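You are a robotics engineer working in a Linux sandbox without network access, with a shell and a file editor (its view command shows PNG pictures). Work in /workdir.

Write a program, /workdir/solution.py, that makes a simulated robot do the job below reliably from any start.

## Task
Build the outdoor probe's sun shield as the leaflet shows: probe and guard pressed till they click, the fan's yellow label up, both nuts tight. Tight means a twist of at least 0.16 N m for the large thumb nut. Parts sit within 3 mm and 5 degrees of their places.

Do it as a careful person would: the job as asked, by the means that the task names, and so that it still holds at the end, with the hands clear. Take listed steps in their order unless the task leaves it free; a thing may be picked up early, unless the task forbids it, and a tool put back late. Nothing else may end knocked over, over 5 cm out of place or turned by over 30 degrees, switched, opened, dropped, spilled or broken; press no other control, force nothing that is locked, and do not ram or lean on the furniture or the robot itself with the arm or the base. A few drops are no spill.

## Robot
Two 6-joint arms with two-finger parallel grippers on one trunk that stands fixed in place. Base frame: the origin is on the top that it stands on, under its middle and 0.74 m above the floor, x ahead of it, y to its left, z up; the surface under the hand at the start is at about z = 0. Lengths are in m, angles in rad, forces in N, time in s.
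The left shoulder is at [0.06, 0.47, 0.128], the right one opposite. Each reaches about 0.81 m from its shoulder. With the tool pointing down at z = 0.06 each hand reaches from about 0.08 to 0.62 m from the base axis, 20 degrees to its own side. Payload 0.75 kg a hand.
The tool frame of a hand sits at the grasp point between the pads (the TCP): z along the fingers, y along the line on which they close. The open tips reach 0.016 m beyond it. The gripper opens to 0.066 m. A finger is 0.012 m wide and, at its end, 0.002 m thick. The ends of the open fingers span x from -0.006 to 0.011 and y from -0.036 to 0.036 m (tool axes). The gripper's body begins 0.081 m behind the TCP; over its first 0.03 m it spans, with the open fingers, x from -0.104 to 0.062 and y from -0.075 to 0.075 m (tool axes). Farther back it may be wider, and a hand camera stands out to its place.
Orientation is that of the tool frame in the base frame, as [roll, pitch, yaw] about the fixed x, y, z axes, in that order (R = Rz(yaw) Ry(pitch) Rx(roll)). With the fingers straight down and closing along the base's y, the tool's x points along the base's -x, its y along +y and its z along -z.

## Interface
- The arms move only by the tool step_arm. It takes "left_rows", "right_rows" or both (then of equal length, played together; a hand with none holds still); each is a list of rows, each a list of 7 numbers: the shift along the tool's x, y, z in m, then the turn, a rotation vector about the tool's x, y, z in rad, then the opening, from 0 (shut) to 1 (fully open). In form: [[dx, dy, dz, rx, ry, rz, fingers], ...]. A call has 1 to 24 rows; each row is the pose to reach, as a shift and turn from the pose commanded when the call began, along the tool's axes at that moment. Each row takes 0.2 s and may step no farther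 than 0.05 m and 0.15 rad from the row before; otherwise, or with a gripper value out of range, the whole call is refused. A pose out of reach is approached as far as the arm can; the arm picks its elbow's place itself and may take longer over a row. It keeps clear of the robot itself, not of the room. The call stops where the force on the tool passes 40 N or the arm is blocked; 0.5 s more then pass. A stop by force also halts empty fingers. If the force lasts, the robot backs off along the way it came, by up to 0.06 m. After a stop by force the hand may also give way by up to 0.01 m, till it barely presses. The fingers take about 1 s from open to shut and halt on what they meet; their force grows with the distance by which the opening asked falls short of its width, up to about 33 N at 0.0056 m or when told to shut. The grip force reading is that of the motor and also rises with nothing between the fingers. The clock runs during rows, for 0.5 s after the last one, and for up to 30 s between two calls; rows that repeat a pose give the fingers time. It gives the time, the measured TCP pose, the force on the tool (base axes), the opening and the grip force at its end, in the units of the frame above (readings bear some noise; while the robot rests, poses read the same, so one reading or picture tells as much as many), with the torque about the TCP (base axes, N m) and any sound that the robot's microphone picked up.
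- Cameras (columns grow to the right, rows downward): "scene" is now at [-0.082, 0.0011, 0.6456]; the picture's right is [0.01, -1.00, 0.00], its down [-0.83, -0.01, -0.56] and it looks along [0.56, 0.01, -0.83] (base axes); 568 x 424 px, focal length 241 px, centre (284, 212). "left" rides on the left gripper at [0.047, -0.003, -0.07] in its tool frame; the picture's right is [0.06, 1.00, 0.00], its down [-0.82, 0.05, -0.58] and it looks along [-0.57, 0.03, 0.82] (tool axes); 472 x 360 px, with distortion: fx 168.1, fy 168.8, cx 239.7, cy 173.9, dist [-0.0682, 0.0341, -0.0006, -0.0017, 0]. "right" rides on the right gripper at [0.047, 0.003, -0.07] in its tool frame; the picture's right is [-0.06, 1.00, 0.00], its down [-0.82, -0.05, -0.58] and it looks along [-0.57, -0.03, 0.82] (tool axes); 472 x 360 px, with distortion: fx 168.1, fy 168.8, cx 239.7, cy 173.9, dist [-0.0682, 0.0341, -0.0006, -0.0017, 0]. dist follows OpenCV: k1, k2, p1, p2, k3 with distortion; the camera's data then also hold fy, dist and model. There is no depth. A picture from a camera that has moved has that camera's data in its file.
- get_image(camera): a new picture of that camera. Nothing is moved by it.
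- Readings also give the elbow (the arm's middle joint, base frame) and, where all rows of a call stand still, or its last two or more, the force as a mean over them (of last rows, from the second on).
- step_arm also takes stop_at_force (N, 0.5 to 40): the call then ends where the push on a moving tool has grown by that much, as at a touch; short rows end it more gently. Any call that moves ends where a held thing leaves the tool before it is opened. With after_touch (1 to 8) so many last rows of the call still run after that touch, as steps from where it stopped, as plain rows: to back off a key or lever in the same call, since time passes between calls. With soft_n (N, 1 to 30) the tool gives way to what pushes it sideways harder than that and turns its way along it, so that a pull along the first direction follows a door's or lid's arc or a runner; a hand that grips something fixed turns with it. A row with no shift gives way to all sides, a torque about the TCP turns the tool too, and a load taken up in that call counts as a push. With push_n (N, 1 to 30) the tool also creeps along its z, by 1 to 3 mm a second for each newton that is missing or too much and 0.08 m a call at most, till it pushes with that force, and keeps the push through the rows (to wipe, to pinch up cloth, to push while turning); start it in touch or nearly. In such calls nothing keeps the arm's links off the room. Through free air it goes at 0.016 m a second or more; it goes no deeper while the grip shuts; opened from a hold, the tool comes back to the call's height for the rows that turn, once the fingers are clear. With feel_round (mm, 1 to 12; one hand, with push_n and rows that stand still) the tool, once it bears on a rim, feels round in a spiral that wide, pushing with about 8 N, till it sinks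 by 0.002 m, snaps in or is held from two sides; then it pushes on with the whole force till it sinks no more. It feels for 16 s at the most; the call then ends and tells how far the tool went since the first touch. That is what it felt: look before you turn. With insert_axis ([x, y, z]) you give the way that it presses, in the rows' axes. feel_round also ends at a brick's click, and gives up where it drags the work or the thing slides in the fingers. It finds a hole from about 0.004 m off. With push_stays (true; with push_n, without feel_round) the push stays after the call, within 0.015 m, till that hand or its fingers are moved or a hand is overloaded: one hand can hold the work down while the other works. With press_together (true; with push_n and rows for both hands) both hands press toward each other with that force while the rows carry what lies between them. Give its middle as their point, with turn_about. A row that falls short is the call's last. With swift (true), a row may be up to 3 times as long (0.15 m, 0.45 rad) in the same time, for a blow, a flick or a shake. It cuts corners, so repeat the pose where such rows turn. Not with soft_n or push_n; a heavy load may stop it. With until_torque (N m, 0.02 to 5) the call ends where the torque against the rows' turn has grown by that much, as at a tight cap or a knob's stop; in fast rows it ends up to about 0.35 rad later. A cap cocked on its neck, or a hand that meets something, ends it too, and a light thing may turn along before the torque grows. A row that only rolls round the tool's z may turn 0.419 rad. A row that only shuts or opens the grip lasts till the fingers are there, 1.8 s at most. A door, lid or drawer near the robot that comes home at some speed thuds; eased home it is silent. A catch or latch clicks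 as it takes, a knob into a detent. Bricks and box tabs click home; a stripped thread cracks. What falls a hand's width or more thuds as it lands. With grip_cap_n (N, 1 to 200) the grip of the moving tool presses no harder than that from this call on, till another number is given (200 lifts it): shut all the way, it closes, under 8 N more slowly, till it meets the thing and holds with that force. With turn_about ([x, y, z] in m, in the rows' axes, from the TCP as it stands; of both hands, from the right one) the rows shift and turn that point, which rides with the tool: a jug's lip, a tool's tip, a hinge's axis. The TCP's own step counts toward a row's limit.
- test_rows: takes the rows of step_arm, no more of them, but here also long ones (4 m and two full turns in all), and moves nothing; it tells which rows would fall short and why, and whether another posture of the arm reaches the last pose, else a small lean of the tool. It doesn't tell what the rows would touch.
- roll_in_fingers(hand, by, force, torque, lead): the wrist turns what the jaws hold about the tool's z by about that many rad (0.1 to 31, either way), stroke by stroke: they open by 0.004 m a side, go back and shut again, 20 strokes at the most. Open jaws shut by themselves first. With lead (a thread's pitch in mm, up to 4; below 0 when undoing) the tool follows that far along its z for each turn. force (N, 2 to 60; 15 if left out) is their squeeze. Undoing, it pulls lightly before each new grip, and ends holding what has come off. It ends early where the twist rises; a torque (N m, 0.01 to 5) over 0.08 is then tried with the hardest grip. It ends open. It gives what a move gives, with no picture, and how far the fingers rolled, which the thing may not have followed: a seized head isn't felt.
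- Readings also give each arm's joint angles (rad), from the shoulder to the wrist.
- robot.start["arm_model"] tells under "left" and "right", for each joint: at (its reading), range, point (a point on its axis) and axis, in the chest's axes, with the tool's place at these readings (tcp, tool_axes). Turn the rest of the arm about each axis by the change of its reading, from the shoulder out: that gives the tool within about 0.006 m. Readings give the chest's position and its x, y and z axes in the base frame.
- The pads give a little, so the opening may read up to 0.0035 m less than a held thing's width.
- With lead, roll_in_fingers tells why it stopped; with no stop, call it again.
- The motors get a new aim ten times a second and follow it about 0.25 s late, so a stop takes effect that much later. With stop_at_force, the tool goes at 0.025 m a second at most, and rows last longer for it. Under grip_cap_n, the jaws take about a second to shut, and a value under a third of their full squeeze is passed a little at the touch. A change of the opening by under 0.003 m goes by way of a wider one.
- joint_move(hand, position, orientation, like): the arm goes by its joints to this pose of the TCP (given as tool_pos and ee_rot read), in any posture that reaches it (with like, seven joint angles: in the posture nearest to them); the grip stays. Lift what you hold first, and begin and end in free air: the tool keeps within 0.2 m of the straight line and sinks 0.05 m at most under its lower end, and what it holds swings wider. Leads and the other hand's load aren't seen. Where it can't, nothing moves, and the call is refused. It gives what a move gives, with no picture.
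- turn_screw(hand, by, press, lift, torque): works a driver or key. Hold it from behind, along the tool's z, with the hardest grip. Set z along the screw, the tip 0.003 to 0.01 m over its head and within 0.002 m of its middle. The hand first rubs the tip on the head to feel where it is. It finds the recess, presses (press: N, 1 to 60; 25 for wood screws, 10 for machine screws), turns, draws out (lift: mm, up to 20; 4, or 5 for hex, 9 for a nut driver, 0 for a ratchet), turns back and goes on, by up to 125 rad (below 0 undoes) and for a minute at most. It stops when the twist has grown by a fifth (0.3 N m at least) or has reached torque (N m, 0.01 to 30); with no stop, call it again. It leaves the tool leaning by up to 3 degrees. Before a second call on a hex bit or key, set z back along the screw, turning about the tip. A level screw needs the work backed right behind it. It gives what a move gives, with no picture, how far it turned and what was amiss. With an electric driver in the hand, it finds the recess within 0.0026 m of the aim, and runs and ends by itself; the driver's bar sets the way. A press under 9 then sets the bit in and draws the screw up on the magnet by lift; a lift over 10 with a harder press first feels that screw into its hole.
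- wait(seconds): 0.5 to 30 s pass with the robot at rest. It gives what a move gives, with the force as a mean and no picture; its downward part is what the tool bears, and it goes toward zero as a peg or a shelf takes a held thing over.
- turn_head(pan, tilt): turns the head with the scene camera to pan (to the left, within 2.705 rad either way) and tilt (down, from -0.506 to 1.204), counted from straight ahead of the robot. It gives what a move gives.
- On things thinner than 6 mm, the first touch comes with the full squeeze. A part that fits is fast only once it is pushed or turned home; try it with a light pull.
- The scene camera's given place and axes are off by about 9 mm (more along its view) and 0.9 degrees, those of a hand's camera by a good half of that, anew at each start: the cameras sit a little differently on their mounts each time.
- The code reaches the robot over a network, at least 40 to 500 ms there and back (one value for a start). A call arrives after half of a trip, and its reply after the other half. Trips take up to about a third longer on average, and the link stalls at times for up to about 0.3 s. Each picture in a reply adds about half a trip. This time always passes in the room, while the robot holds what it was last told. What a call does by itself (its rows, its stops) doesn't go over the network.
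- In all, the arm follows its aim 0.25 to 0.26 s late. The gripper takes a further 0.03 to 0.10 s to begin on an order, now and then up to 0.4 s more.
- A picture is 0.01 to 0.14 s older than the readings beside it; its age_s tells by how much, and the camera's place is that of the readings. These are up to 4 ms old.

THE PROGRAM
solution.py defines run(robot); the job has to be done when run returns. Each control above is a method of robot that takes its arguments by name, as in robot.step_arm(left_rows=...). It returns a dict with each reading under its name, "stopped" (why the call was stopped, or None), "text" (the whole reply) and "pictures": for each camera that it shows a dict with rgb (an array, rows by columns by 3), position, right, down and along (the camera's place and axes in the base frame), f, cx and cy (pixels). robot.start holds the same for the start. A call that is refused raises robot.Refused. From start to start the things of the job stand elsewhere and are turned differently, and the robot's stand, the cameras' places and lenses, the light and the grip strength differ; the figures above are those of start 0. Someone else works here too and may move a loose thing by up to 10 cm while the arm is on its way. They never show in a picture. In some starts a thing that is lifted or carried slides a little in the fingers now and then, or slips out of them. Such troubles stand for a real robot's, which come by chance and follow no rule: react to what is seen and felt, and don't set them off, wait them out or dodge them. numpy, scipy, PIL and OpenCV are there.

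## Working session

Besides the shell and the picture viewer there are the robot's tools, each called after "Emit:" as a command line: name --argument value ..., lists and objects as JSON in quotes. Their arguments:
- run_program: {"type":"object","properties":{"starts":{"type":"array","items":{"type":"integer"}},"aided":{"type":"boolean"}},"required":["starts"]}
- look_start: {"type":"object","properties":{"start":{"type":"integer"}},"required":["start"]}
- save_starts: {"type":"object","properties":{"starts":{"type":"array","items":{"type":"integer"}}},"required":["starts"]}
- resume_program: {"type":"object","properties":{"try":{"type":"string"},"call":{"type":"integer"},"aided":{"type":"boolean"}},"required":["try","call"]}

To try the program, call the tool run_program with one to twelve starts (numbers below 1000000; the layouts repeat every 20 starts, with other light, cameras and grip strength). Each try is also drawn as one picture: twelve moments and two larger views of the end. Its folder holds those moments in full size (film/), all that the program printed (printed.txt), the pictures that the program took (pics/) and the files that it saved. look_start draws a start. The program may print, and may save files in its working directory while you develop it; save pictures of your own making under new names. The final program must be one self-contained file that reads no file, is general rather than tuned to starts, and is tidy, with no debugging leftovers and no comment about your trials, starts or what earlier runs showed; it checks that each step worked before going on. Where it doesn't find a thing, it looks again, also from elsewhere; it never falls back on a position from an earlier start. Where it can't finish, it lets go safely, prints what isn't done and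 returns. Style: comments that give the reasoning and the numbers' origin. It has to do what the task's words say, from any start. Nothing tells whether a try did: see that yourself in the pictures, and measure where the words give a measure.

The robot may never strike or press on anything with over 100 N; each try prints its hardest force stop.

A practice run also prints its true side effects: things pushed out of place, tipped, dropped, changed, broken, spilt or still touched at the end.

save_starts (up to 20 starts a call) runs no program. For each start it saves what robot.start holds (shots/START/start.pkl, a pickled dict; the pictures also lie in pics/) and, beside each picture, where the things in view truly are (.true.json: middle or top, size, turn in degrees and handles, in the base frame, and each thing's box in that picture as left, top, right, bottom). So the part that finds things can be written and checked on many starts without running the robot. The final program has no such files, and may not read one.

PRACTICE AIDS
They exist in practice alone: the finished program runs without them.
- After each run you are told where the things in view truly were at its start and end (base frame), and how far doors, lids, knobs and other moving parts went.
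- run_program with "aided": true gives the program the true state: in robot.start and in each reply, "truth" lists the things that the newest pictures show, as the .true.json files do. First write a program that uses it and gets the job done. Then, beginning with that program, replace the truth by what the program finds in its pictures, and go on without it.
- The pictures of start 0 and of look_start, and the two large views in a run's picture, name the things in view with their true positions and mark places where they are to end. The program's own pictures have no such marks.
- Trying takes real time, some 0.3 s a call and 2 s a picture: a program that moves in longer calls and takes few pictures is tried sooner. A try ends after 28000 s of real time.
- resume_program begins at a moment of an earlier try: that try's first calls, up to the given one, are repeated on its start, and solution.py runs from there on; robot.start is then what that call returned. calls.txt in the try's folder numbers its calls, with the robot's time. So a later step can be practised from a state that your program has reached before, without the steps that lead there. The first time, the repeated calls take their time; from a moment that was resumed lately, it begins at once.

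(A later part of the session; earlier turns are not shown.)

```bash
cd /workdir; cat src/10_geometry.py src/20_vision.py
```

```text
import copy
import itertools

import cv2
import numpy as np
from scipy import ndimage
from scipy.spatial import KDTree
from scipy.spatial.transform import Rotation

MM = 1e-3
DEG = np.pi / 180
UP = np.array([0.0, 0.0, 1.0])


class Setback(Exception):
    """A step did not work; the caller may try it again or give up."""


# ----------------------------------------------------------------------------
# Poses (4 x 4 matrices) and the arms' kinematics
# ----------------------------------------------------------------------------

def rot_x(a):
    c, s = np.cos(a), np.sin(a)
    return np.array([[1, 0, 0], [0, c, -s], [0, s, c]])


def rot_y(a):
    c, s = np.cos(a), np.sin(a)
    return np.array([[c, 0, s], [0, 1, 0], [-s, 0, c]])


def rot_z(a):
    c, s = np.cos(a), np.sin(a)
    return np.array([[c, -s, 0], [s, c, 0], [0, 0, 1]])


def rot_exp(vector):
    return cv2.Rodrigues(np.asarray(vector, float))[0]


def rot_log(matrix):
    return Rotation.from_matrix(matrix).as_rotvec()


def pose(position=(0, 0, 0), rotation=None):
    T = np.eye(4)
    T[:3, 3] = position
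    if rotation is not None:
        T[:3, :3] = rotation
    return T


def inverse(T):
    return pose(-T[:3, :3].T @ T[:3, 3], T[:3, :3].T)


def apply(T, points):
    return np.asarray(points, float) @ T[:3, :3].T + T[:3, 3]


def twist(six):
    """The pose made of a shift and a rotation vector."""
    return pose(six[:3], rot_exp(six[3:6]))


def shifted(T, by):
    return pose(T[:3, 3] + by, T[:3, :3])


def upright(x, y, z, yaw=0.0):
    return pose((x, y, z), rot_z(yaw))


def yaw_of(T):
    return np.arctan2(-T[0, 1], T[1, 1])  # from the y axis, which stays level when a part tips over


def levelled(T, height):
    return upright(*T[:2, 3], height, yaw_of(T))


def tilt_of(T):
    return np.arccos(np.clip(T[2, 2], -1, 1))


def wrap(angle, period=2 * np.pi):
    return (angle + period / 2) % period - period / 2


def length(v):
    return np.linalg.norm(v, axis=-1)


def unit(v):
    return v / (length(v)[..., None] + 1e-12)


def hand_rotation(heading, lean=0.0):
    """Fingers down, the camera looking toward `heading`; `lean` swings the tips that way."""
    return rot_z(heading) @ rot_y(-lean) @ np.diag([-1.0, 1.0, -1.0])


# Link lengths and, less a margin, joint ranges as robot.start["arm_model"] gives them.
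SHOULDER = {"left": np.array([0.06, 0.47, 0.1278]), "right": np.array([0.06, -0.47, 0.1278])}
UPPER_ARM = np.array([0.0596, 0.0, 0.3])
FOREARM, HAND = 0.3, 0.1998
# The upper arm is not let lean back (second joint): a wall may stand right behind the shoulder.
JOINT_MIN = np.array([-3.0, -0.38, 0.07, -3.0, 0.15, -3.0])
JOINT_MAX = np.array([3.0, 1.19, 3.0, 3.0, 2.14, 3.0])
LINK_TO_TOOL = np.array([[0.0, 0, 1], [0, 1, 0], [-1, 0, 0]])
FULL_STRETCH = length(UPPER_ARM) + FOREARM


def forward(q):
    """Tool pose, seen from the shoulder, for six joint angles."""
    upper = rot_z(q[0]) @ rot_y(q[1])
    fore = upper @ rot_y(q[2] - np.pi / 2)
    hand = fore @ rot_x(q[3]) @ rot_y(q[4]) @ rot_x(q[5])
    return pose(upper @ UPPER_ARM + fore[:, 0] * FOREARM + hand[:, 0] * HAND, hand @ LINK_TO_TOOL)


def wrist_of(T):
    return T[:3, 3] - T[:3, 2] * HAND


def backward(T):
    """Joint angles (elbow up) for a tool pose seen from the shoulder; stretched if too far."""
    wrist, upper = wrist_of(T), length(UPPER_ARM)
    span = np.clip(length(wrist), 0.05, FULL_STRETCH - 1e-6)
    rise = np.arctan2(wrist[2], length(wrist[:2]))
    at_shoulder = np.arccos((upper**2 + span**2 - FOREARM**2) / (2 * upper * span))
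    at_wrist = np.arccos((FOREARM**2 + span**2 - upper**2) / (2 * FOREARM * span))
    waist = np.arctan2(wrist[1], wrist[0])
    shoulder = np.arctan2(UPPER_ARM[2], UPPER_ARM[0]) - rise - at_shoulder
    dip = at_wrist - rise
    M = (rot_z(waist) @ rot_y(dip)).T @ T[:3, :3] @ LINK_TO_TOOL.T
    return np.array([waist, shoulder, dip + np.pi / 2 - shoulder, np.arctan2(M[1, 0], -M[2, 0]),
                     np.arccos(np.clip(M[0, 0], -1, 1)), np.arctan2(M[0, 1], M[0, 2])])


# ----------------------------------------------------------------------------
# Pictures, and fitting outlines to their edges
# ----------------------------------------------------------------------------

class Unknown:
    """A few numbers to be fitted, with what is expected of them beforehand."""

    def __init__(self, spread, mean=None):
        self.spread = np.array(spread, float)
        self.mean = np.zeros(len(self.spread)) if mean is None else np.array(mean, float)
        self.value = self.mean.copy()


class Body:
    """A pose to be fitted: a guess, a shift along the parent's axes and a turn in place."""

    def __init__(self, guess, spread):
        self.guess, self.change = guess, Unknown(spread)

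    @property
    def pose(self):
        change = self.change.value
        return pose(self.guess[:3, 3] + change[:3], rot_exp(change[3:]) @ self.guess[:3, :3])


class View:
    """One picture with its lens; `place` gives its camera's pose from the `unknowns`."""

    def __init__(self, picture, place, unknowns):
        self.rgb = np.asarray(picture["rgb"], np.float32)
        self.focal = np.array([picture["f"], picture.get("fy", picture["f"])])
        # The given centre counts from the picture's corner, indices from a pixel's middle.
        self.centre = np.array([picture["cx"], picture["cy"]]) - 0.5
        self.distortion = np.array(picture.get("dist", np.zeros(5)), float)
        self.place, self.unknowns = place, unknowns
        self.hidden = np.zeros(self.rgb.shape[:2], bool)
        self.earlier = None  # a view from about the same place, to tell what has changed

    def pixels(self, seen):
        """Pixels of points given in the camera's axes."""
        flat = seen[..., :2] / np.maximum(seen[..., 2:], 2 * MM)
        x, y = np.clip(flat[..., 0], -4, 4), np.clip(flat[..., 1], -4, 4)
        k1, k2, p1, p2 = self.distortion[:4]
        r2 = x * x + y * y
        gain = 1 + k1 * r2 + k2 * r2 * r2
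        bent = np.stack([x * gain + 2 * p1 * x * y + p2 * (r2 + 2 * x * x),
                         y * gain + p1 * (r2 + 2 * y * y) + 2 * p2 * x * y], -1)
        return bent * self.focal + self.centre

    def project(self, points):
        return self.pixels(apply(inverse(self.place()), points))

    def hide(self, seen):
        """Leave out what lies behind a convex thing with these points (camera's axes)."""
        corners = np.clip(self.pixels(seen[seen[:, 2] > 8 * MM]), -2000, 2000).round().astype(np.int32)
        if len(corners):
            covered = cv2.fillConvexPoly(np.zeros(self.hidden.shape, np.uint8), cv2.convexHull(corners), 1)
            self.hidden |= cv2.dilate(covered, np.ones((3, 3))) > 0

    def without(self, hulls):
        """A copy that leaves out these things (points in the room) and what lies behind them."""
        view = copy.copy(self)
        view.hidden = self.hidden.copy()
        for hull in hulls:
            view.hide(apply(inverse(self.place()), hull))
        return view

    def shows(self, pixels, border=3):
        rows, columns = self.hidden.shape
        u, v = np.round(pixels[..., 0]), np.round(pixels[..., 1])
        inside = (u >= border) & (u < columns - border) & (v >= border) & (v < rows - border)
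        return inside & ~self.hidden[np.clip(v, 0, rows - 1).astype(int), np.clip(u, 0, columns - 1).astype(int)]


def sample(image, pixels):
    """The image's values between its pixels."""
    flat = np.asarray(pixels, np.float32).reshape(-1, 2)
    rows = np.pad(flat, ((0, 256 - len(flat) % 256), (0, 0))).reshape(-1, 256, 2)  # remap wants a picture's shape
    values = cv2.remap(image, rows, None, cv2.INTER_LINEAR, borderMode=cv2.BORDER_REPLICATE)
    return values.reshape(-1, *image.shape[2:])[:len(flat)].reshape(np.shape(pixels)[:-1] + image.shape[2:])


# How an edge changes from outside to inside, as weights on red, green and blue. White stands
# out from both wood and green board in blue; bare metal mirrors the room, so any change counts.
LIGHTER = (0.0, 0.35, 0.65)
DARKER = (-0.45, -0.45, -0.1)
DULLER = (0.0, -0.35, -0.65)
BRONZE = (0.3, -0.5, -0.6)
YELLOW = (0.5, 0.5, -0.3)
GREENER = (-0.9, 0.9, 0.0)
ANY = (0.0, 0.0, 0.0)


def outline(points, along, outward, contrast):
    """Edge points as rows: place, direction of the edge, outward direction, contrast."""
    return np.hstack([np.broadcast_to(np.asarray(part, float), np.shape(points))
                      for part in (points, along, outward, contrast)])


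def circle(radius, height, count, contrast, centre=(0.0, 0.0)):
    angles = (np.arange(count) + 0.5) * 2 * np.pi / count
    outward = np.stack([np.cos(angles), np.sin(angles), 0 * angles], 1)
    return outline(outward * radius + (*centre, height), np.cross(UP, outward), outward, contrast)


def segment(start, end, outward, count, contrast):
    start, end = np.array(start, float), np.array(end, float)
    share = (np.arange(count)[:, None] + 0.5) / count
    return outline(start + (end - start) * share, unit(end - start), outward, contrast)


def facing(edges, eye, rise=0.0):
    """How squarely the wall at each edge point faces the eye; `rise` tips the wall upward."""
    normal = edges[:, 6:9] * np.cos(rise) + UP * np.sin(rise)
    return (unit(eye - edges[:, :3]) * normal).sum(1)


def flanks(radius, bottom, top, eye, count, contrast, centre=(0.0, 0.0)):
    """The two straight sides of an upright cylinder as seen from the eye."""
    toward = eye[:2] - centre
    half = np.arccos(min(1.0, radius / (length(toward) + 1e-9)))
    sides = []
    for angle in np.arctan2(toward[1], toward[0]) + np.array([half, -half]):
        outward = np.array([np.cos(angle), np.sin(angle), 0])
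        foot = outward * radius + (*centre, 0)
        sides.append(segment(foot + UP * bottom, foot + UP * top, outward, count, contrast))
    return np.vstack(sides)[:2 * count if half > 0.7 else 0]


def clear_of(edges, eye, radius, bottom, top, centre=(0.0, 0.0)):
    """The edge points that an upright cylinder does not hide from the eye."""
    start, ray = edges[:, :3], eye - edges[:, :3]
    climb = np.where(abs(ray[:, 2]) < 1e-9, 1e-9, ray[:, 2])
    ends = np.sort(np.clip(np.stack([bottom - start[:, 2], top - start[:, 2]]) / climb, 0, 1), 0)
    offset = start[:, :2] - centre
    nearest = np.clip(-(offset * ray[:, :2]).sum(1) / ((ray[:, :2] ** 2).sum(1) + 1e-12), *ends)
    return edges[(ends[1] <= ends[0]) | (length(offset + ray[:, :2] * nearest[:, None]) > radius)]


def edge_pixels(view, relative, edges):
    """Pixels and outward normals of edge points on a thing at `relative` to the camera."""
    def at(points):
        return view.pixels(apply(relative, points))
    pixels = at(edges[:, :3])
    along = unit(at(edges[:, :3] + 1e-4 * edges[:, 3:6]) - pixels)
    normals = np.stack([along[:, 1], -along[:, 0]], 1)
    side = ((at(edges[:, :3] + 1e-4 * edges[:, 6:9]) - pixels) * normals).sum(1)
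    return pixels, normals * np.where(side < 0, -1, 1)[:, None]


def contrast_of(change, weights):
    """How strongly a change of colour from outside to inside is the expected one."""
    return np.where(weights.any(-1), (change * weights).sum(-1), length(change) / np.sqrt(3))


class Sighting:
    """An outline in one view. `relative` gives the thing's pose in the camera's axes."""

    FAINTEST = 4.0  # grey levels per pixel: about twice what the grain alone gives

    def __init__(self, view, shape, relative, unknowns, masked=True):
        self.view, self.shape, self.relative, self.unknowns = view, shape, relative, unknowns
        self.masked = masked
        self.expected = 0
        self.points = self.found = self.normals = self.weights = None

    def match(self, reach):
        """Look for the picture's edge within `reach` pixels of each point of the outline."""
        relative = self.relative()
        edges = self.shape(inverse(relative)[:3, 3])
        edges = edges[apply(relative, edges[:, :3])[:, 2] > 0.02]
        pixels, normals = edge_pixels(self.view, relative, edges)
        if self.masked:
            shown = self.view.shows(pixels)
        else:
            shown = np.all((pixels > 3) & (pixels < np.array(self.view.hidden.shape[::-1]) - 4), 1)
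        edges, pixels, normals = edges[shown], pixels[shown], normals[shown]
        steps = np.arange(-reach - 2.5, reach + 2.51, 0.5)
        profile = sample(self.view.rgb, pixels[:, None] + normals[:, None] * steps[:, None])
        slope = contrast_of(-2 * np.gradient(profile, axis=1), edges[:, None, 9:])
        best = np.argmax(slope * np.exp(-0.5 * (steps / reach) ** 2) * (abs(steps) <= reach), 1)
        offset, peak = steps[best], slope[np.arange(len(best)), best]
        for _ in range(4):  # the edge lies at the centre of weight of the slope round its peak
            mass = np.maximum(slope - 0.3 * peak[:, None], 0) * np.clip(2.2 - abs(steps - offset[:, None]), 0, 1)
            offset = (mass * steps).sum(1) / (mass.sum(1) + 1e-9)
        good = peak > self.FAINTEST
        self.expected = len(edges)
        self.points, self.normals = edges[good, :3], normals[good]
        self.found = (pixels + normals * offset[:, None])[good]
        self.weights = np.minimum(peak[good] / (4 * self.FAINTEST), 1)

    def misfit(self, nudge=0.0):
        seen = apply(self.relative(), self.points) + nudge
        return ((self.view.pixels(seen) - self.found) * self.normals).sum(1)

    def agreeing(self, within=0.8):
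        """How many points of the outline lie on an edge of the picture."""
        return int((abs(self.misfit()) < within).sum())

    def slopes(self, unknown):
        """How the misfit changes with each number of an unknown, in units of its spread."""
        relative, misfit = self.relative(), self.misfit()
        by_place = np.stack([self.misfit(1e-5 * axis) - misfit for axis in np.eye(3)], 1) / 1e-5
        columns = []
        for k, spread in enumerate(unknown.spread):
            unknown.value[k] += 0.01 * spread
            columns.append((apply(self.relative() - relative, self.points) * by_place).sum(1) / 0.01)
            unknown.value[k] -= 0.01 * spread
        return np.stack(columns, 1)


def sight(view, shape, body):
    """A sighting of a thing that stands in the room."""
    return Sighting(view, shape, lambda: inverse(view.place()) @ body.pose, view.unknowns + [body.change])


def fit(sightings, unknowns, reaches=(3, 2, 1.5, 1.5)):
    """Move the unknowns till the outlines lie on the edges; gives the share that then do."""
    ends = np.cumsum([0] + [len(u.spread) for u in unknowns])
    slots = {u: np.arange(a, b) for u, a, b in zip(unknowns, ends, ends[1:])}
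    for reach in reaches:
        blocks = []
        for sighting in sightings:
            sighting.match(reach)
            free = [u for u in sighting.unknowns if u in slots]
            if free and len(sighting.points):
                blocks.append((np.concatenate([slots[u] for u in free]), sighting.misfit(), sighting.weights,
                               np.hstack([sighting.slopes(u) for u in free])))
        surprise = np.concatenate([(u.value - u.mean) / u.spread for u in unknowns])
        step = np.zeros(ends[-1])
        for tolerance in (reach / 2, reach / 3, reach / 5):  # reweighted, so stray edges drop out
            normal, pull = np.eye(ends[-1]), surprise.copy()
            for slot, misfit, weights, slopes in blocks:
                # Neighbouring points err together, so each is trusted to half a pixel only.
                trust = weights / 0.5**2 / (1 + ((misfit + slopes @ step[slot]) / tolerance) ** 2)
                normal[np.ix_(slot, slot)] += slopes.T @ (slopes * trust[:, None])
                pull[slot] += slopes.T @ (trust * misfit)
            step = -np.linalg.solve(normal, pull)
        for u in unknowns:
            u.value += step[slots[u]] * u.spread
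    return sum(s.agreeing() for s in sightings) / max(1, sum(s.expected for s in sightings))


def edge_score(view, relative, edges, shifts, gap):
    """For each shift of a thing (camera's axes): how much of its outline shows within `gap` pixels, 0 to 1."""
    pixels, normals = edge_pixels(view, relative, edges)
    pixels = view.pixels(apply(relative, edges[:, :3]) + shifts[:, None])
    along = np.stack([-normals[:, 1], normals[:, 0]], 1)
    across = contrast_of(sample(view.rgb, pixels - gap * normals) - sample(view.rgb, pixels + gap * normals),
                         edges[:, 9:])
    # An edge that merely crosses the outline changes along it too, and is discounted by that.
    astray = length(sample(view.rgb, pixels - gap * along) - sample(view.rgb, pixels + gap * along)) / np.sqrt(3)
    shown = view.shows(pixels)
    score = np.maximum(across - astray, 0) / (abs(across) + 12)
    return (score * shown).sum(1) / np.maximum(shown.sum(1), 0.5 * len(edges) + 1)


def grid(*axes):
    """All combinations of the given values, as rows."""
    return np.stack(np.meshgrid(*axes, indexing="ij"), -1).reshape(-1, len(axes)).astype(float)


def span(half, step):
    count = int(round(half / step))
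    return np.arange(-count, count + 1) * step
```

```bash
cd /workdir; cat src/30_shapes.py src/40_arm.py
```

```text
# ----------------------------------------------------------------------------
# The parts' outlines as an eye sees them. Sizes are measured from close pictures;
# each part's axes begin in the middle of its underside, x along its rod holes.
# ----------------------------------------------------------------------------

RODS = ((38 * MM, 0.0), (-38 * MM, 0.0))
FOOT_RADIUS, FOOT_TOP, ROD_TOP, SOCKET_TOP, COLLAR_TOP = 65 * MM, 16 * MM, 146 * MM, 25 * MM, 36 * MM
BOARD_HALF, BOARD_FLOOR, BOARD_RIM = 145 * MM, 5 * MM, 9 * MM  # the green boards that parts lie on


def drum(eye, radius, bottom, top, contrast, lid=None, bore=0.0, count=24):
    """A cylinder. Where an end shows, so do its `bore` and, with the contrast `lid`, its near edge."""
    edges = [flanks(radius, bottom + MM, top - MM, eye, int((top - bottom) / (2.5 * MM)), contrast)]
    for height, end_shows in ((bottom, eye[2] < bottom), (top, eye[2] > top)):
        rim = circle(radius, height, count, contrast)
        near = facing(rim, eye)
        edges.append(rim[near < -0.05] if end_shows else rim[near > 0.1])
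        if end_shows and lid is not None:
            edges.append(circle(radius, height, count, lid)[near > 0.1])
        if end_shows and bore:
            edges.append(circle(bore, height, 12, DARKER))
    return np.vstack(edges)


def square(half, height, count, contrast):
    side = segment((half, -0.85 * half, height), (half, 0.85 * half, height), (1, 0, 0), count, contrast)
    return np.vstack([moved(side, upright(0, 0, 0, k * np.pi / 2)) for k in range(4)])


def moved(edges, T):
    return outline(apply(T, edges[:, :3]), edges[:, 3:6] @ T[:3, :3].T, edges[:, 6:9] @ T[:3, :3].T, edges[:, 9:])


def short_spacer_shape(eye):
    return drum(eye, 6.4 * MM, 0, 16 * MM, DARKER, bore=3.3 * MM)


def long_spacer_shape(eye):
    return drum(eye, 6.4 * MM, 0, 38 * MM, ANY, lid=LIGHTER, bore=3.2 * MM)


def probe_shape(eye):
    plug = clear_of(drum(eye, 3.6 * MM, 0, 6 * MM, DARKER), eye, 6.5 * MM, 6 * MM, 24 * MM)
    body = clear_of(drum(eye, 5.8 * MM, 6 * MM, 24.3 * MM, DARKER), eye, 3.5 * MM, 25 * MM, 43 * MM)
    return np.vstack([plug, body, flanks(2.75 * MM, 31 * MM, 41 * MM, eye, 4, ANY)])


def seated_probe_shape(eye):
    """Against the dark foot the probe's round steel tip shows best."""
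    aside = unit(np.cross(UP, eye))
    angles = np.linspace(0.2, np.pi - 0.2, 12)[:, None]
    outward = np.cos(angles) * aside + np.sin(angles) * np.cross(unit(eye - UP * 40 * MM), aside)
    tip = outline(UP * 40.25 * MM + 2.75 * MM * outward, np.cross(outward, unit(eye - UP * 40 * MM)), outward, LIGHTER)
    return np.vstack([tip, flanks(2.75 * MM, 28 * MM, 40 * MM, eye, 6, LIGHTER),
                      flanks(5.8 * MM, 9 * MM, 23 * MM, eye, 6, DARKER)])


def guard_shape(eye):
    body = clear_of(drum(eye, 6.3 * MM, 0, 21 * MM, BRONZE), eye, 6 * MM, 21.5 * MM, 30 * MM)
    cap = circle(4.8 * MM, 24.5 * MM, 16, BRONZE)
    return np.vstack([body, cap[facing(cap, eye) < 0]])


def nut_shape(eye):
    if eye[2] > 0:
        return drum(eye, 12.1 * MM, 4 * MM, 14 * MM, ANY, lid=ANY, bore=3.3 * MM, count=36)
    knurl = clear_of(drum(eye, 12.1 * MM, 4 * MM, 14 * MM, ANY, lid=ANY, count=36), eye, 7.5 * MM, 0, 4 * MM)
    return np.vstack([knurl, circle(3.3 * MM, 0, 12, DARKER)])


def fan_shape(eye):
    """A box's outline is made of the edges between a face that shows and one that does not."""
    middle, half, faces = 10 * MM * UP, np.array([20, 20, 10]) * MM, np.vstack([np.eye(3), -np.eye(3)])
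    shown = faces @ (eye - middle) > abs(faces) @ half
    edges = [circle(9.5 * MM, 20 * MM, 20, YELLOW)] if unit(eye - 2 * middle)[2] > 0.15 else []
    for front in faces[shown]:
        for back in faces[~shown & (faces @ front == 0)]:
            centre, along = middle + (front + back) * half, 0.85 * np.cross(front, back) * half
            edges.append(segment(centre - along, centre + along, unit(front + back), int(length(along) / (2 * MM)), DARKER))
    return np.vstack(edges)


def plate_rim(eye):
    if eye[2] < 0:
        return drum(eye, 60 * MM, 0, 6.4 * MM, LIGHTER, count=60)
    rim = circle(60 * MM, 6.4 * MM, 60, LIGHTER)
    return rim[facing(rim, eye, 55 * DEG) > 0.08]  # the slope above hides the far side from low eyes


def plate_shape(eye, bore=0.0):
    """What the white plates share: the rim, the rod holes if near enough to show, and a bore."""
    edges = [plate_rim(eye)]
    if bore:
        edges.append(circle(bore, 14 * MM if eye[2] > 0 else 0, 30, DULLER))
    if length(eye) ** 2 < 0.45 * eye[2]:
        edges += [circle(3.7 * MM, 14 * MM, 10, DULLER, rod) for rod in RODS]
    return np.vstack(edges)


def ring_shape(eye):
    return plate_shape(eye, 25 * MM)


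def deck_shape(eye):
    bore = circle(16.5 * MM, 14 * MM, 24, DULLER)
    at_frame = bore[:, :2] + (eye - bore[:, :3])[:, :2] * 10 * MM / max(eye[2] - 14 * MM, MM)
    return np.vstack([clear_of(plate_shape(eye), eye, 28 * MM, 14 * MM, 24 * MM), bore[abs(at_frame).max(1) < 20 * MM]])


def roof_shape(eye):
    return clear_of(plate_shape(eye), eye, 10 * MM, 14 * MM, 28 * MM)


def rod_shape(eye, rod, bottom):
    """A rod's sides tell its bearing from the eye, its chamfered top how far away it is."""
    top = circle(2.5 * MM, ROD_TOP - 0.3 * MM, 24, ANY, rod)
    return np.vstack([top[facing(top, eye) < 0],
                      flanks(2.85 * MM, bottom, ROD_TOP - MM, eye, 3 + int((ROD_TOP - bottom) / (4 * MM)), ANY, rod)])


def foot_rim(eye):
    return drum(eye, FOOT_RADIUS, MM, 11.2 * MM, DARKER, count=80)


def foot_shape(eye):
    edges = np.vstack([foot_rim(eye), drum(eye, 10.4 * MM, FOOT_TOP, SOCKET_TOP, DARKER, bore=4.4 * MM)]
                      + [circle(6.6 * MM, COLLAR_TOP, 12, LIGHTER, rod) for rod in RODS])
    for rod in RODS:
        edges = clear_of(edges, eye, 4.2 * MM, 0, ROD_TOP, rod)
    return np.vstack([edges] + [rod_shape(eye, rod, COLLAR_TOP + 8 * MM) for rod in RODS])


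def board_shape(eye):
    low, high = square(BOARD_HALF, 0.7 * MM, 16, GREENER), square(BOARD_HALF, BOARD_RIM, 16, GREENER)
    return np.vstack([low[facing(low, eye) > 0], high[facing(high, eye) < 0]])


def fingers_shape(opening):
    """In the tool's axes: the far inner edge, the near outer edge and the end of each finger."""
    edges = np.vstack([segment(np.multiply(start, MM), np.multiply(end, MM), outward, count, DARKER)
                       for start, end, outward, count in (((-2, 0.2, 13.5), (-21, 5.5, -38.6), (-0.7, -0.7, 0), 24),
                                                          ((9, 2.3, 14.5), (15.2, 16, -16.4), (0.7, 0.7, 0), 24),
                                                          ((0, 0, 15.9), (8, 0, 15.9), (0, -0.7, 0.7), 5))])
    edges[:, 1] += opening / 2
    return np.vstack([edges, edges * ([1, -1, 1] * 3 + [1, 1, 1])])


class Kind:
    """A sort of part (sizes in mm, angles in degrees).

    The fingers close round one of `grips` (how far off the part's axis, how high, how wide), leaning
    by one of `leans`; the best come first. `square_on` is the step between the headings that the
    shape allows them, and `period` the least turn after which the part looks the same; 0 stands
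    for any. After a fall it lies tipped by about one of `tilts`.
    """

    def __init__(self, name, shape, radius, height, grips, leans, tilts, square_on=0, period=0):
        self.name, self.shape = name, shape
        self.radius, self.height, self.width = radius * MM, height * MM, grips[0][2] * MM
        self.grips, self.leans, self.tilts = np.array(grips) * MM, np.array(leans) * DEG, np.array(tilts) * DEG
        self.square_on, self.period = square_on * DEG, period * DEG

    def resting(self, tilt):
        """Its pose when it lies on the ground tipped by this much, its middle above the origin."""
        turn, side = rot_y(tilt), self.radius if self in PLATES else self.width / 2
        return pose(UP * (abs(turn[2]) @ (side, 0, self.height / 2)) - turn @ UP * self.height / 2, turn)


# A slender part is held aslant: then a rod passes beside the hand's body, and the camera sees the
# part's lower end. The fan is held high, so that the fingertips stay above the deck's frame.
ASLANT, STEEP = (30, 36, 42), (0, 10, 20)
ROLLS, TUMBLES, LEANS = (0, 90), (0, 20, 90, 180), (0, 15, 30, 50, 150, 165, 180)
SHORT = Kind("short spacer", short_spacer_shape, 6.5, 16, [(0, 9.5, 13), (0, 13.5, 13)], ASLANT, ROLLS)
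LONG = Kind("long spacer", long_spacer_shape, 6.5, 38, [(0, 18, 13), (0, 8, 13), (0, 33, 13)], ASLANT, ROLLS)
PROBE = Kind("probe", probe_shape, 6, 43, [(0, 16, 12), (0, 9, 12), (0, 22, 12), (0, 37, 5.5)], ASLANT, ROLLS)
GUARD = Kind("probe guard", guard_shape, 6.5, 25, [(0, 13, 13), (0, 7, 13), (0, 19, 13)], ASLANT, ROLLS)
NUT = Kind("thumb nut", nut_shape, 12.5, 14, [(0, 8, 25), (0, 11.5, 25)], STEEP, TUMBLES)
FAN = Kind("fan", fan_shape, 28, 20, [(0, 14.5, 40)], STEEP, TUMBLES, 90, 90)
RING = Kind("louvre ring", ring_shape, 60, 14, [(42.5, 4, 35), (-42.5, 4, 35)], (0,), LEANS, 180, 180)
DECK = Kind("fan deck", deck_shape, 60, 24, [(0, 18.5, 47)], (0, 10), LEANS, 180, 180)
ROOF = Kind("roof", roof_shape, 60, 28, [(0, 20.5, 18)], (20, 10, 30, 40), LEANS, 0, 180)
PLATES, ON_RODS = (RING, DECK, ROOF), (SHORT, LONG, NUT)


class Part:
    def __init__(self, kind, place):
        self.kind, self.pose = kind, place
        self.failed = []  # the headings from which taking it did not work
        self.examined = False

    @property
    def position(self):
        return self.pose[:3, 3]

    @property
    def middle(self):
        return apply(self.pose, UP * self.kind.height / 2)

    @property
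    def tipped(self):
        return tilt_of(self.pose) > 7 * DEG

    @property
    def square_on(self):
        """A ring is held clear of its rod holes only to go on the rods."""
        return 0.0 if self.kind is RING and self.tipped else self.kind.square_on

    def gap_to(self, point):
        """How far a point lies outside the part, seen from above."""
        return length((point - self.middle)[..., :2]) - self.kind.radius

    def shape(self, eye):
        """The outline in the axes that the pose is given in."""
        return moved(self.kind.shape(apply(inverse(self.pose), eye)), self.pose)

    def hull(self):
        """Points on the part that the hands must keep clear of."""
        kind = self.kind
        if kind in PLATES:
            hoops = [(60, 3), (60, 6.5), (49, 14), (37, 14), (25, 14)] + {DECK: [(28, 24)], ROOF: [(9, 28)]}.get(kind, [])
            hoops = np.array(hoops) * MM
        else:
            hoops = [(kind.radius, height) for height in np.linspace(kind.height, MM, 2 + int(kind.height / (7 * MM)))]
        return apply(self.pose, np.vstack([hoop(radius, height) for radius, height in hoops]))


def hoop(radius, height, centre=(0.0, 0.0)):
    return circle(radius, height, 6 + int(radius / MM * 0.8), ANY, centre)[:, :3]


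# ----------------------------------------------------------------------------
# An arm: its errors, its moves and its camera
# ----------------------------------------------------------------------------

MOUNT = {"left": twist((0.0473, -0.0028, -0.0700, -0.4898, -0.4617, 1.4594)),
         "right": twist((0.0472, 0.0028, -0.0699, -0.4691, -0.4980, 1.5745))}
WIDEST = 66 * MM
STIFFNESS = np.array([150, 265, 200, 80, 90, 10])  # N m per rad, from the joints' lag under load
# Stepping single joints to and fro shows where they rest: so far past their aim by the arm's
# weight, and so far short of it by friction (rad).
SAG, SLACK = np.array([0, 0.016, 0.008, 0, 0, 0]), np.array([0.0015, 0.0095, 0.0035, 0, 0, 0])
ROW_SHIFT, ROW_TURN, CALL_ROWS = 0.04, 0.14, 24  # just inside what step_arm accepts
PINCH = np.array([3.8, 0.0, 14.0]) * MM  # in the tool's axes, between the very tips: they touch first


def between(a, b, share):
    """The pose that lies this share of the way from a to b."""
    turn = rot_exp(share * rot_log(b[:3, :3] @ a[:3, :3].T))
    return pose(a[:3, 3] + share * (b[:3, 3] - a[:3, 3]), turn @ a[:3, :3])


def apart(a, b):
    """The distance and the angle between two poses."""
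    return length(a[:3, 3] - b[:3, 3]), length(rot_log(a[:3, :3].T @ b[:3, :3]))


def pinching(point, heading, lean, pinch=PINCH):
    """The tool's pose that has the fingertips round this point."""
    turn = hand_rotation(heading, lean)
    return pose(point - turn @ pinch, turn)


def finger_boxes(opening):
    """The fingers as boxes (low and high corner, tool axes); they thicken from the tips up."""
    boxes, half, levels = [], opening / 2 / MM, (16, 12, 8, 2, -5, -13, -22, -34, -81)
    for high, low in zip(levels, levels[1:]):
        back, front, thick = (np.interp(low, (-50, -18, 16), size)
                              for size in ((-27, -13.5, -1.3), (27, 15.5, 8.7), (25, 16.7, 2)))
        inner = half + 0.1 * (16 - high)
        boxes += [((back, inner, low), (front, half + thick, high)), ((back, -half - thick, low), (front, -inner, high))]
    return np.array(boxes) * MM


# The rest of the hand: wrist, rail, camera, and the bracket opposite the camera.
BODY_BOXES = np.array([((-31, -40, -200), (31, 40, -81)), ((-18, -75, -108), (18, 75, -81)),
                       ((25, -10, -97), (62, 10, -76)), ((-60, -13, -140), (-30, 13, -90)),
                       ((-108, -22, -145), (-60, 22, -100))]) * MM


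class Arm:
    """Takes and gives true poses of the tool; what the motors read and are told stays inside."""

    def __init__(self, robot, side):
        self.robot, self.side = robot, side
        # The joints' zeros (the wrist's by some degrees) and the shoulder's pose are not known.
        self.errors = Unknown([0.015, 0.01, 0.012, 0.05, 0.035, 0.06] + [6 * MM] * 3 + [0.006] * 3)
        self.mount = Body(MOUNT[side], [6 * MM] * 3 + [0.01] * 3)
        self.of_fingers = []  # the sightings that the mount is measured by
        self.fingers = WIDEST
        self.load = self.width = self.hold = None  # the part in the hand, its width there and its pose in the tool's axes
        self.heard = ""
        self.note(robot.start)
        self.aim_at_reading()

    def note(self, reply):
        self.reply = reply
        turn = Rotation.from_euler("xyz", reply[self.side + "_ee_rot"]).as_matrix()
        self.joints = backward(pose(reply[self.side + "_tool_pos"] - SHOULDER[self.side], turn))
        self.opening = reply[self.side + "_opening"]
        self.force = np.array(reply.get(self.side + "_mean force", reply[self.side + "_ft_force"]))
        self.heard += reply["text"]

    def aim_at_reading(self):
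        """At the start and after a stop the robot aims at about where it is."""
        self.told, self.wanted, self.drive = self.joints, self.joints, np.zeros(6)
        self.goal, self.trim = self.pose, np.zeros(3)
        self.adrift = True

    def anchor(self):
        """Rows count from the robot's last aim; where that is not known, give it one outright."""
        self.aim_at_reading()
        aim = forward(self.told - SAG)
        try:
            self.note(self.robot.joint_move(hand=self.side, position=(aim[:3, 3] + SHOULDER[self.side]).tolist(),
                                            orientation=Rotation.from_matrix(aim[:3, :3]).as_euler("xyz").tolist(),
                                            like=list(self.reply[self.side + "_joint angles"])))
        except self.robot.Refused:
            return
        self.told, self.adrift = self.told - SAG, False

    @property
    def base(self):
        return shifted(twist(self.errors.value[6:]), SHOULDER[self.side])

    def pose_at(self, joints):
        return self.base @ forward(joints + self.errors.value[:6])

    @property
    def pose(self):
        return self.pose_at(self.joints)

    def joints_for(self, T):
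        return backward(inverse(self.base) @ T) - self.errors.value[:6]

    def bearing(self, point):
        """The direction in which a point lies from the shoulder."""
        return np.arctan2(*(point[:2] - SHOULDER[self.side][:2])[::-1])

    def spare_reach(self, T):
        return FULL_STRETCH - length(wrist_of(inverse(self.base) @ T))

    def forearm(self, T):
        """Points along the forearm's middle when the tool has this pose."""
        waist, shoulder = self.joints_for(T)[:2]
        return np.linspace(wrist_of(T), apply(self.base, rot_z(waist) @ rot_y(shoulder) @ UPPER_ARM), 12)

    def reaches(self, T, spare):
        joints = self.joints_for(T)
        return self.spare_reach(T) > spare and np.all((joints > JOINT_MIN) & (joints < JOINT_MAX))

    def raised(self, T, height=0.0):
        """This pose with the fingertips at least so high, drawn in, out or round as far as the arm needs."""
        outward = rot_z(self.bearing(wrist_of(T))) @ (3 * MM, 0, 0)
        for _ in range(150):
            joints, missing = self.joints_for(T), height - apply(T, PINCH)[2]
            if self.spare_reach(T) <= 6 * MM or joints[1] <= JOINT_MIN[1]:
                T = shifted(T, outward if joints[1] <= JOINT_MIN[1] else -outward)
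            elif not self.reaches(T, 6 * MM):
                T = self.pose_at(np.clip(joints, JOINT_MIN + 0.01, JOINT_MAX - 0.01))
            elif missing > 0.1 * MM:
                T = shifted(T, UP * min(missing, 0.03))
            else:
                break
        return T

    def line(self, start, goal, step):
        """Poses along a straight line, at most `step` apart."""
        far, turn = apart(start, goal)
        count = int(np.ceil(max(far / step, turn / ROW_TURN) - 1e-3))
        return [between(start, goal, (k + 1) / count) for k in range(count)]

    def sweep(self, start, goal):
        """Poses that take each joint evenly to the goal, so that none meets its limit."""
        start, end = self.joints_for(start), self.joints_for(goal)
        poses = [forward(q) for q in np.linspace(start, end, 9)]
        rows = 8 * max(np.max(np.divide(apart(a, b), (ROW_SHIFT, ROW_TURN))) for a, b in zip(poses, poses[1:]))
        shares = np.cumsum([0.3, 0.7] + [1.0] * int(rows - 0.6) + [0.6, 0.25])  # eased at both ends
        return [self.pose_at(start + (end - start) * share) for share in shares / shares[-1]]

    def send(self, aims, rest=1, **options):
        """Give the motors these aims, then rest for some rows. Gives whether nothing stopped the arm."""
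        aims = [forward(q) for q in [self.told] + aims]
        aims = [T for a, b in zip(aims, aims[1:]) for T in self.line(a, b, 1.2 * ROW_SHIFT) or [b]] + aims[-1:] * rest
        for first in range(0, len(aims), CALL_ROWS):
            steps = [inverse(forward(self.told)) @ T for T in aims[first:first + CALL_ROWS]]
            rows = [np.r_[T[:3, 3], rot_log(T[:3, :3]), self.fingers / WIDEST].tolist() for T in steps]
            self.note(self.robot.step_arm(**{self.side + "_rows": rows}, **options))
            if self.reply["stopped"] or "out of reach" in self.reply["text"]:
                self.aim_at_reading()
                return False
            self.told = backward(aims[first + len(steps) - 1])
        return True

    def play(self, poses, **options):
        """Go through these poses; each joint's aim leads by its slack, the way that it is going."""
        aims = []
        for self.goal in poses:
            wanted = self.joints_for(shifted(self.goal, self.trim))
            self.drive = np.clip(self.drive + (wanted - self.wanted) / 0.001, -1, 1)
            self.wanted = wanted
            aims.append(wanted - SAG + SLACK * self.drive)
        return self.send(aims, **options)

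    def slide(self, goal, step=0.02, **options):
        return self.play(self.line(self.goal, goal, step) or [goal], **options)

    def rise(self, by, step=0.01):
        return self.slide(shifted(self.goal, UP * by), step)

    def grip(self, opening, **options):
        self.fingers = min(opening, WIDEST)
        self.send([], **options)

    def shut(self):
        """Grip as hard as can be; the second call allows for fingers that are late to start."""
        self.grip(0)
        self.grip(0, rest=2)

    def roll(self, angle, step=0.4, **options):
        """Roll the wrist alone to this reading; such rows may be three times as long as others."""
        turns = np.linspace(0, angle - self.told[5], 1 + int(np.ceil(abs(angle - self.told[5]) / step)))[1:]
        rows = [[0, 0, 0, 0, 0, float(turn), self.fingers / WIDEST] for turn in turns]
        self.note(self.robot.step_arm(**{self.side + "_rows": rows}, **options))
        if self.reply["stopped"]:
            self.aim_at_reading()
            return False
        self.told, self.wanted = np.r_[self.told[:5], angle], np.r_[self.wanted[:5], angle]
        self.goal = self.goal @ upright(0, 0, 0, turns[-1])
        return True

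    def miss(self, goal, point=PINCH):
        """By how much a point that rides with the tool is off from where `goal` would have it."""
        return apply(self.pose, point) - apply(goal, point)

    def sink_to(self, goal, point=PINCH, within=0.8 * MM, steer=0.7):
        """Come straight down on the goal. Gives whether the hand got there.

        Friction leaves the tool off its aim by an amount that stays much the same while it sinks,
        so ever shorter steps, each making up for the last one's error, end within half a millimetre.
        """
        stalled = 0.0
        for _ in range(9):
            height = self.miss(goal, point)[2]
            if height < within:
                return True
            # Sinking freely the force reads 1 to 4 N, and friction alone may stall the arm for some millimetres.
            if self.force[2] > 7 or stalled > (4 if self.force[2] > 4.5 else 8) * MM:
                break
            short = 0.35 * height if height > 5 * MM else 0.0
            if not self.slide(shifted(goal, UP * short), max(height / 4, 1.5 * MM)):
                break
            gained = height - self.miss(goal, point)[2]
            stalled = stalled + height - short if gained < 0.25 * (height - short) else 0.0
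            self.trim -= self.miss(self.goal, point) * ((0, 0, 1) if stalled else (steer, steer, 1))
        return False

    def press(self, newtons, point=PINCH):
        """Bear straight down from where the hand is; with 0 newtons, just let the joints go slack.

        An aim straight below would push as hard outward as down, so each joint is wound up by
        its own share of the force.
        """
        height = apply(self.pose, point)[2]
        levers = np.array([apply(self.pose_at(self.joints + 1e-5 * axis), point)[2] - height for axis in np.eye(6)]) / 1e-5
        self.send(list(np.linspace(self.told, self.joints - SAG - newtons * levers / STIFFNESS
                                   - SLACK * np.sign(newtons * levers.round(2)), 4)[1:]))
        self.wanted, self.goal, self.trim = self.joints, self.pose, np.zeros(3)

    def wiggle(self, point, relief=0):
        """Bear down lightly and stir, so that a caught part finds its way.

        Waist and wrist have the least friction. They draw a star 2 mm round the point, whose strokes
        all pass near its middle, while the hand rolls by 2 degrees either way. Friction in the
        joints keeps some of an earlier push; pulling up first by `relief` newtons undoes that.
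        """
        if relief:
            self.press(-relief, point)
        self.press(3, point)
        self.send([self.told + (0.0055 * np.sin(angle), 0, 0, 0, -0.01 * np.cos(angle), 0.045 * np.sin(angle / 2))
                   for angle in np.repeat(np.arange(11) * 150 * DEG, 2)] + [self.told])
        self.wanted, self.goal = self.joints, self.pose

    def look(self):
        """A picture from the hand's camera, placed by the present reading."""
        return self.view_of(self.robot.get_image(camera=self.side)["pictures"][self.side])

    def view_of(self, picture):
        joints, rounding = self.joints, Unknown([0.15 * MM] * 3 + [0.001] * 3)
        view = View(picture, lambda: self.pose_at(joints) @ twist(rounding.value) @ self.mount.pose,
                    [self.errors, self.mount.change, rounding])
        view.opening = self.opening
        self.hide_fingers(view)
        return view

    def hide_fingers(self, view):
        view.hidden[:] = False
        for box in finger_boxes(view.opening):
            view.hide(apply(inverse(self.mount.pose), grid(*np.linspace(*box, 4).T)))

    def measure_mount(self, views):
        """The fingers, seen at two openings, show how the camera sits on the hand."""
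        self.of_fingers = [Sighting(view, lambda eye, view=view: fingers_shape(view.opening),
                                    lambda: inverse(self.mount.pose), [self.mount.change], masked=False) for view in views]
        fit(self.of_fingers, [self.mount.change], (16, 12, 8, 5, 3, 2, 1.5))
```

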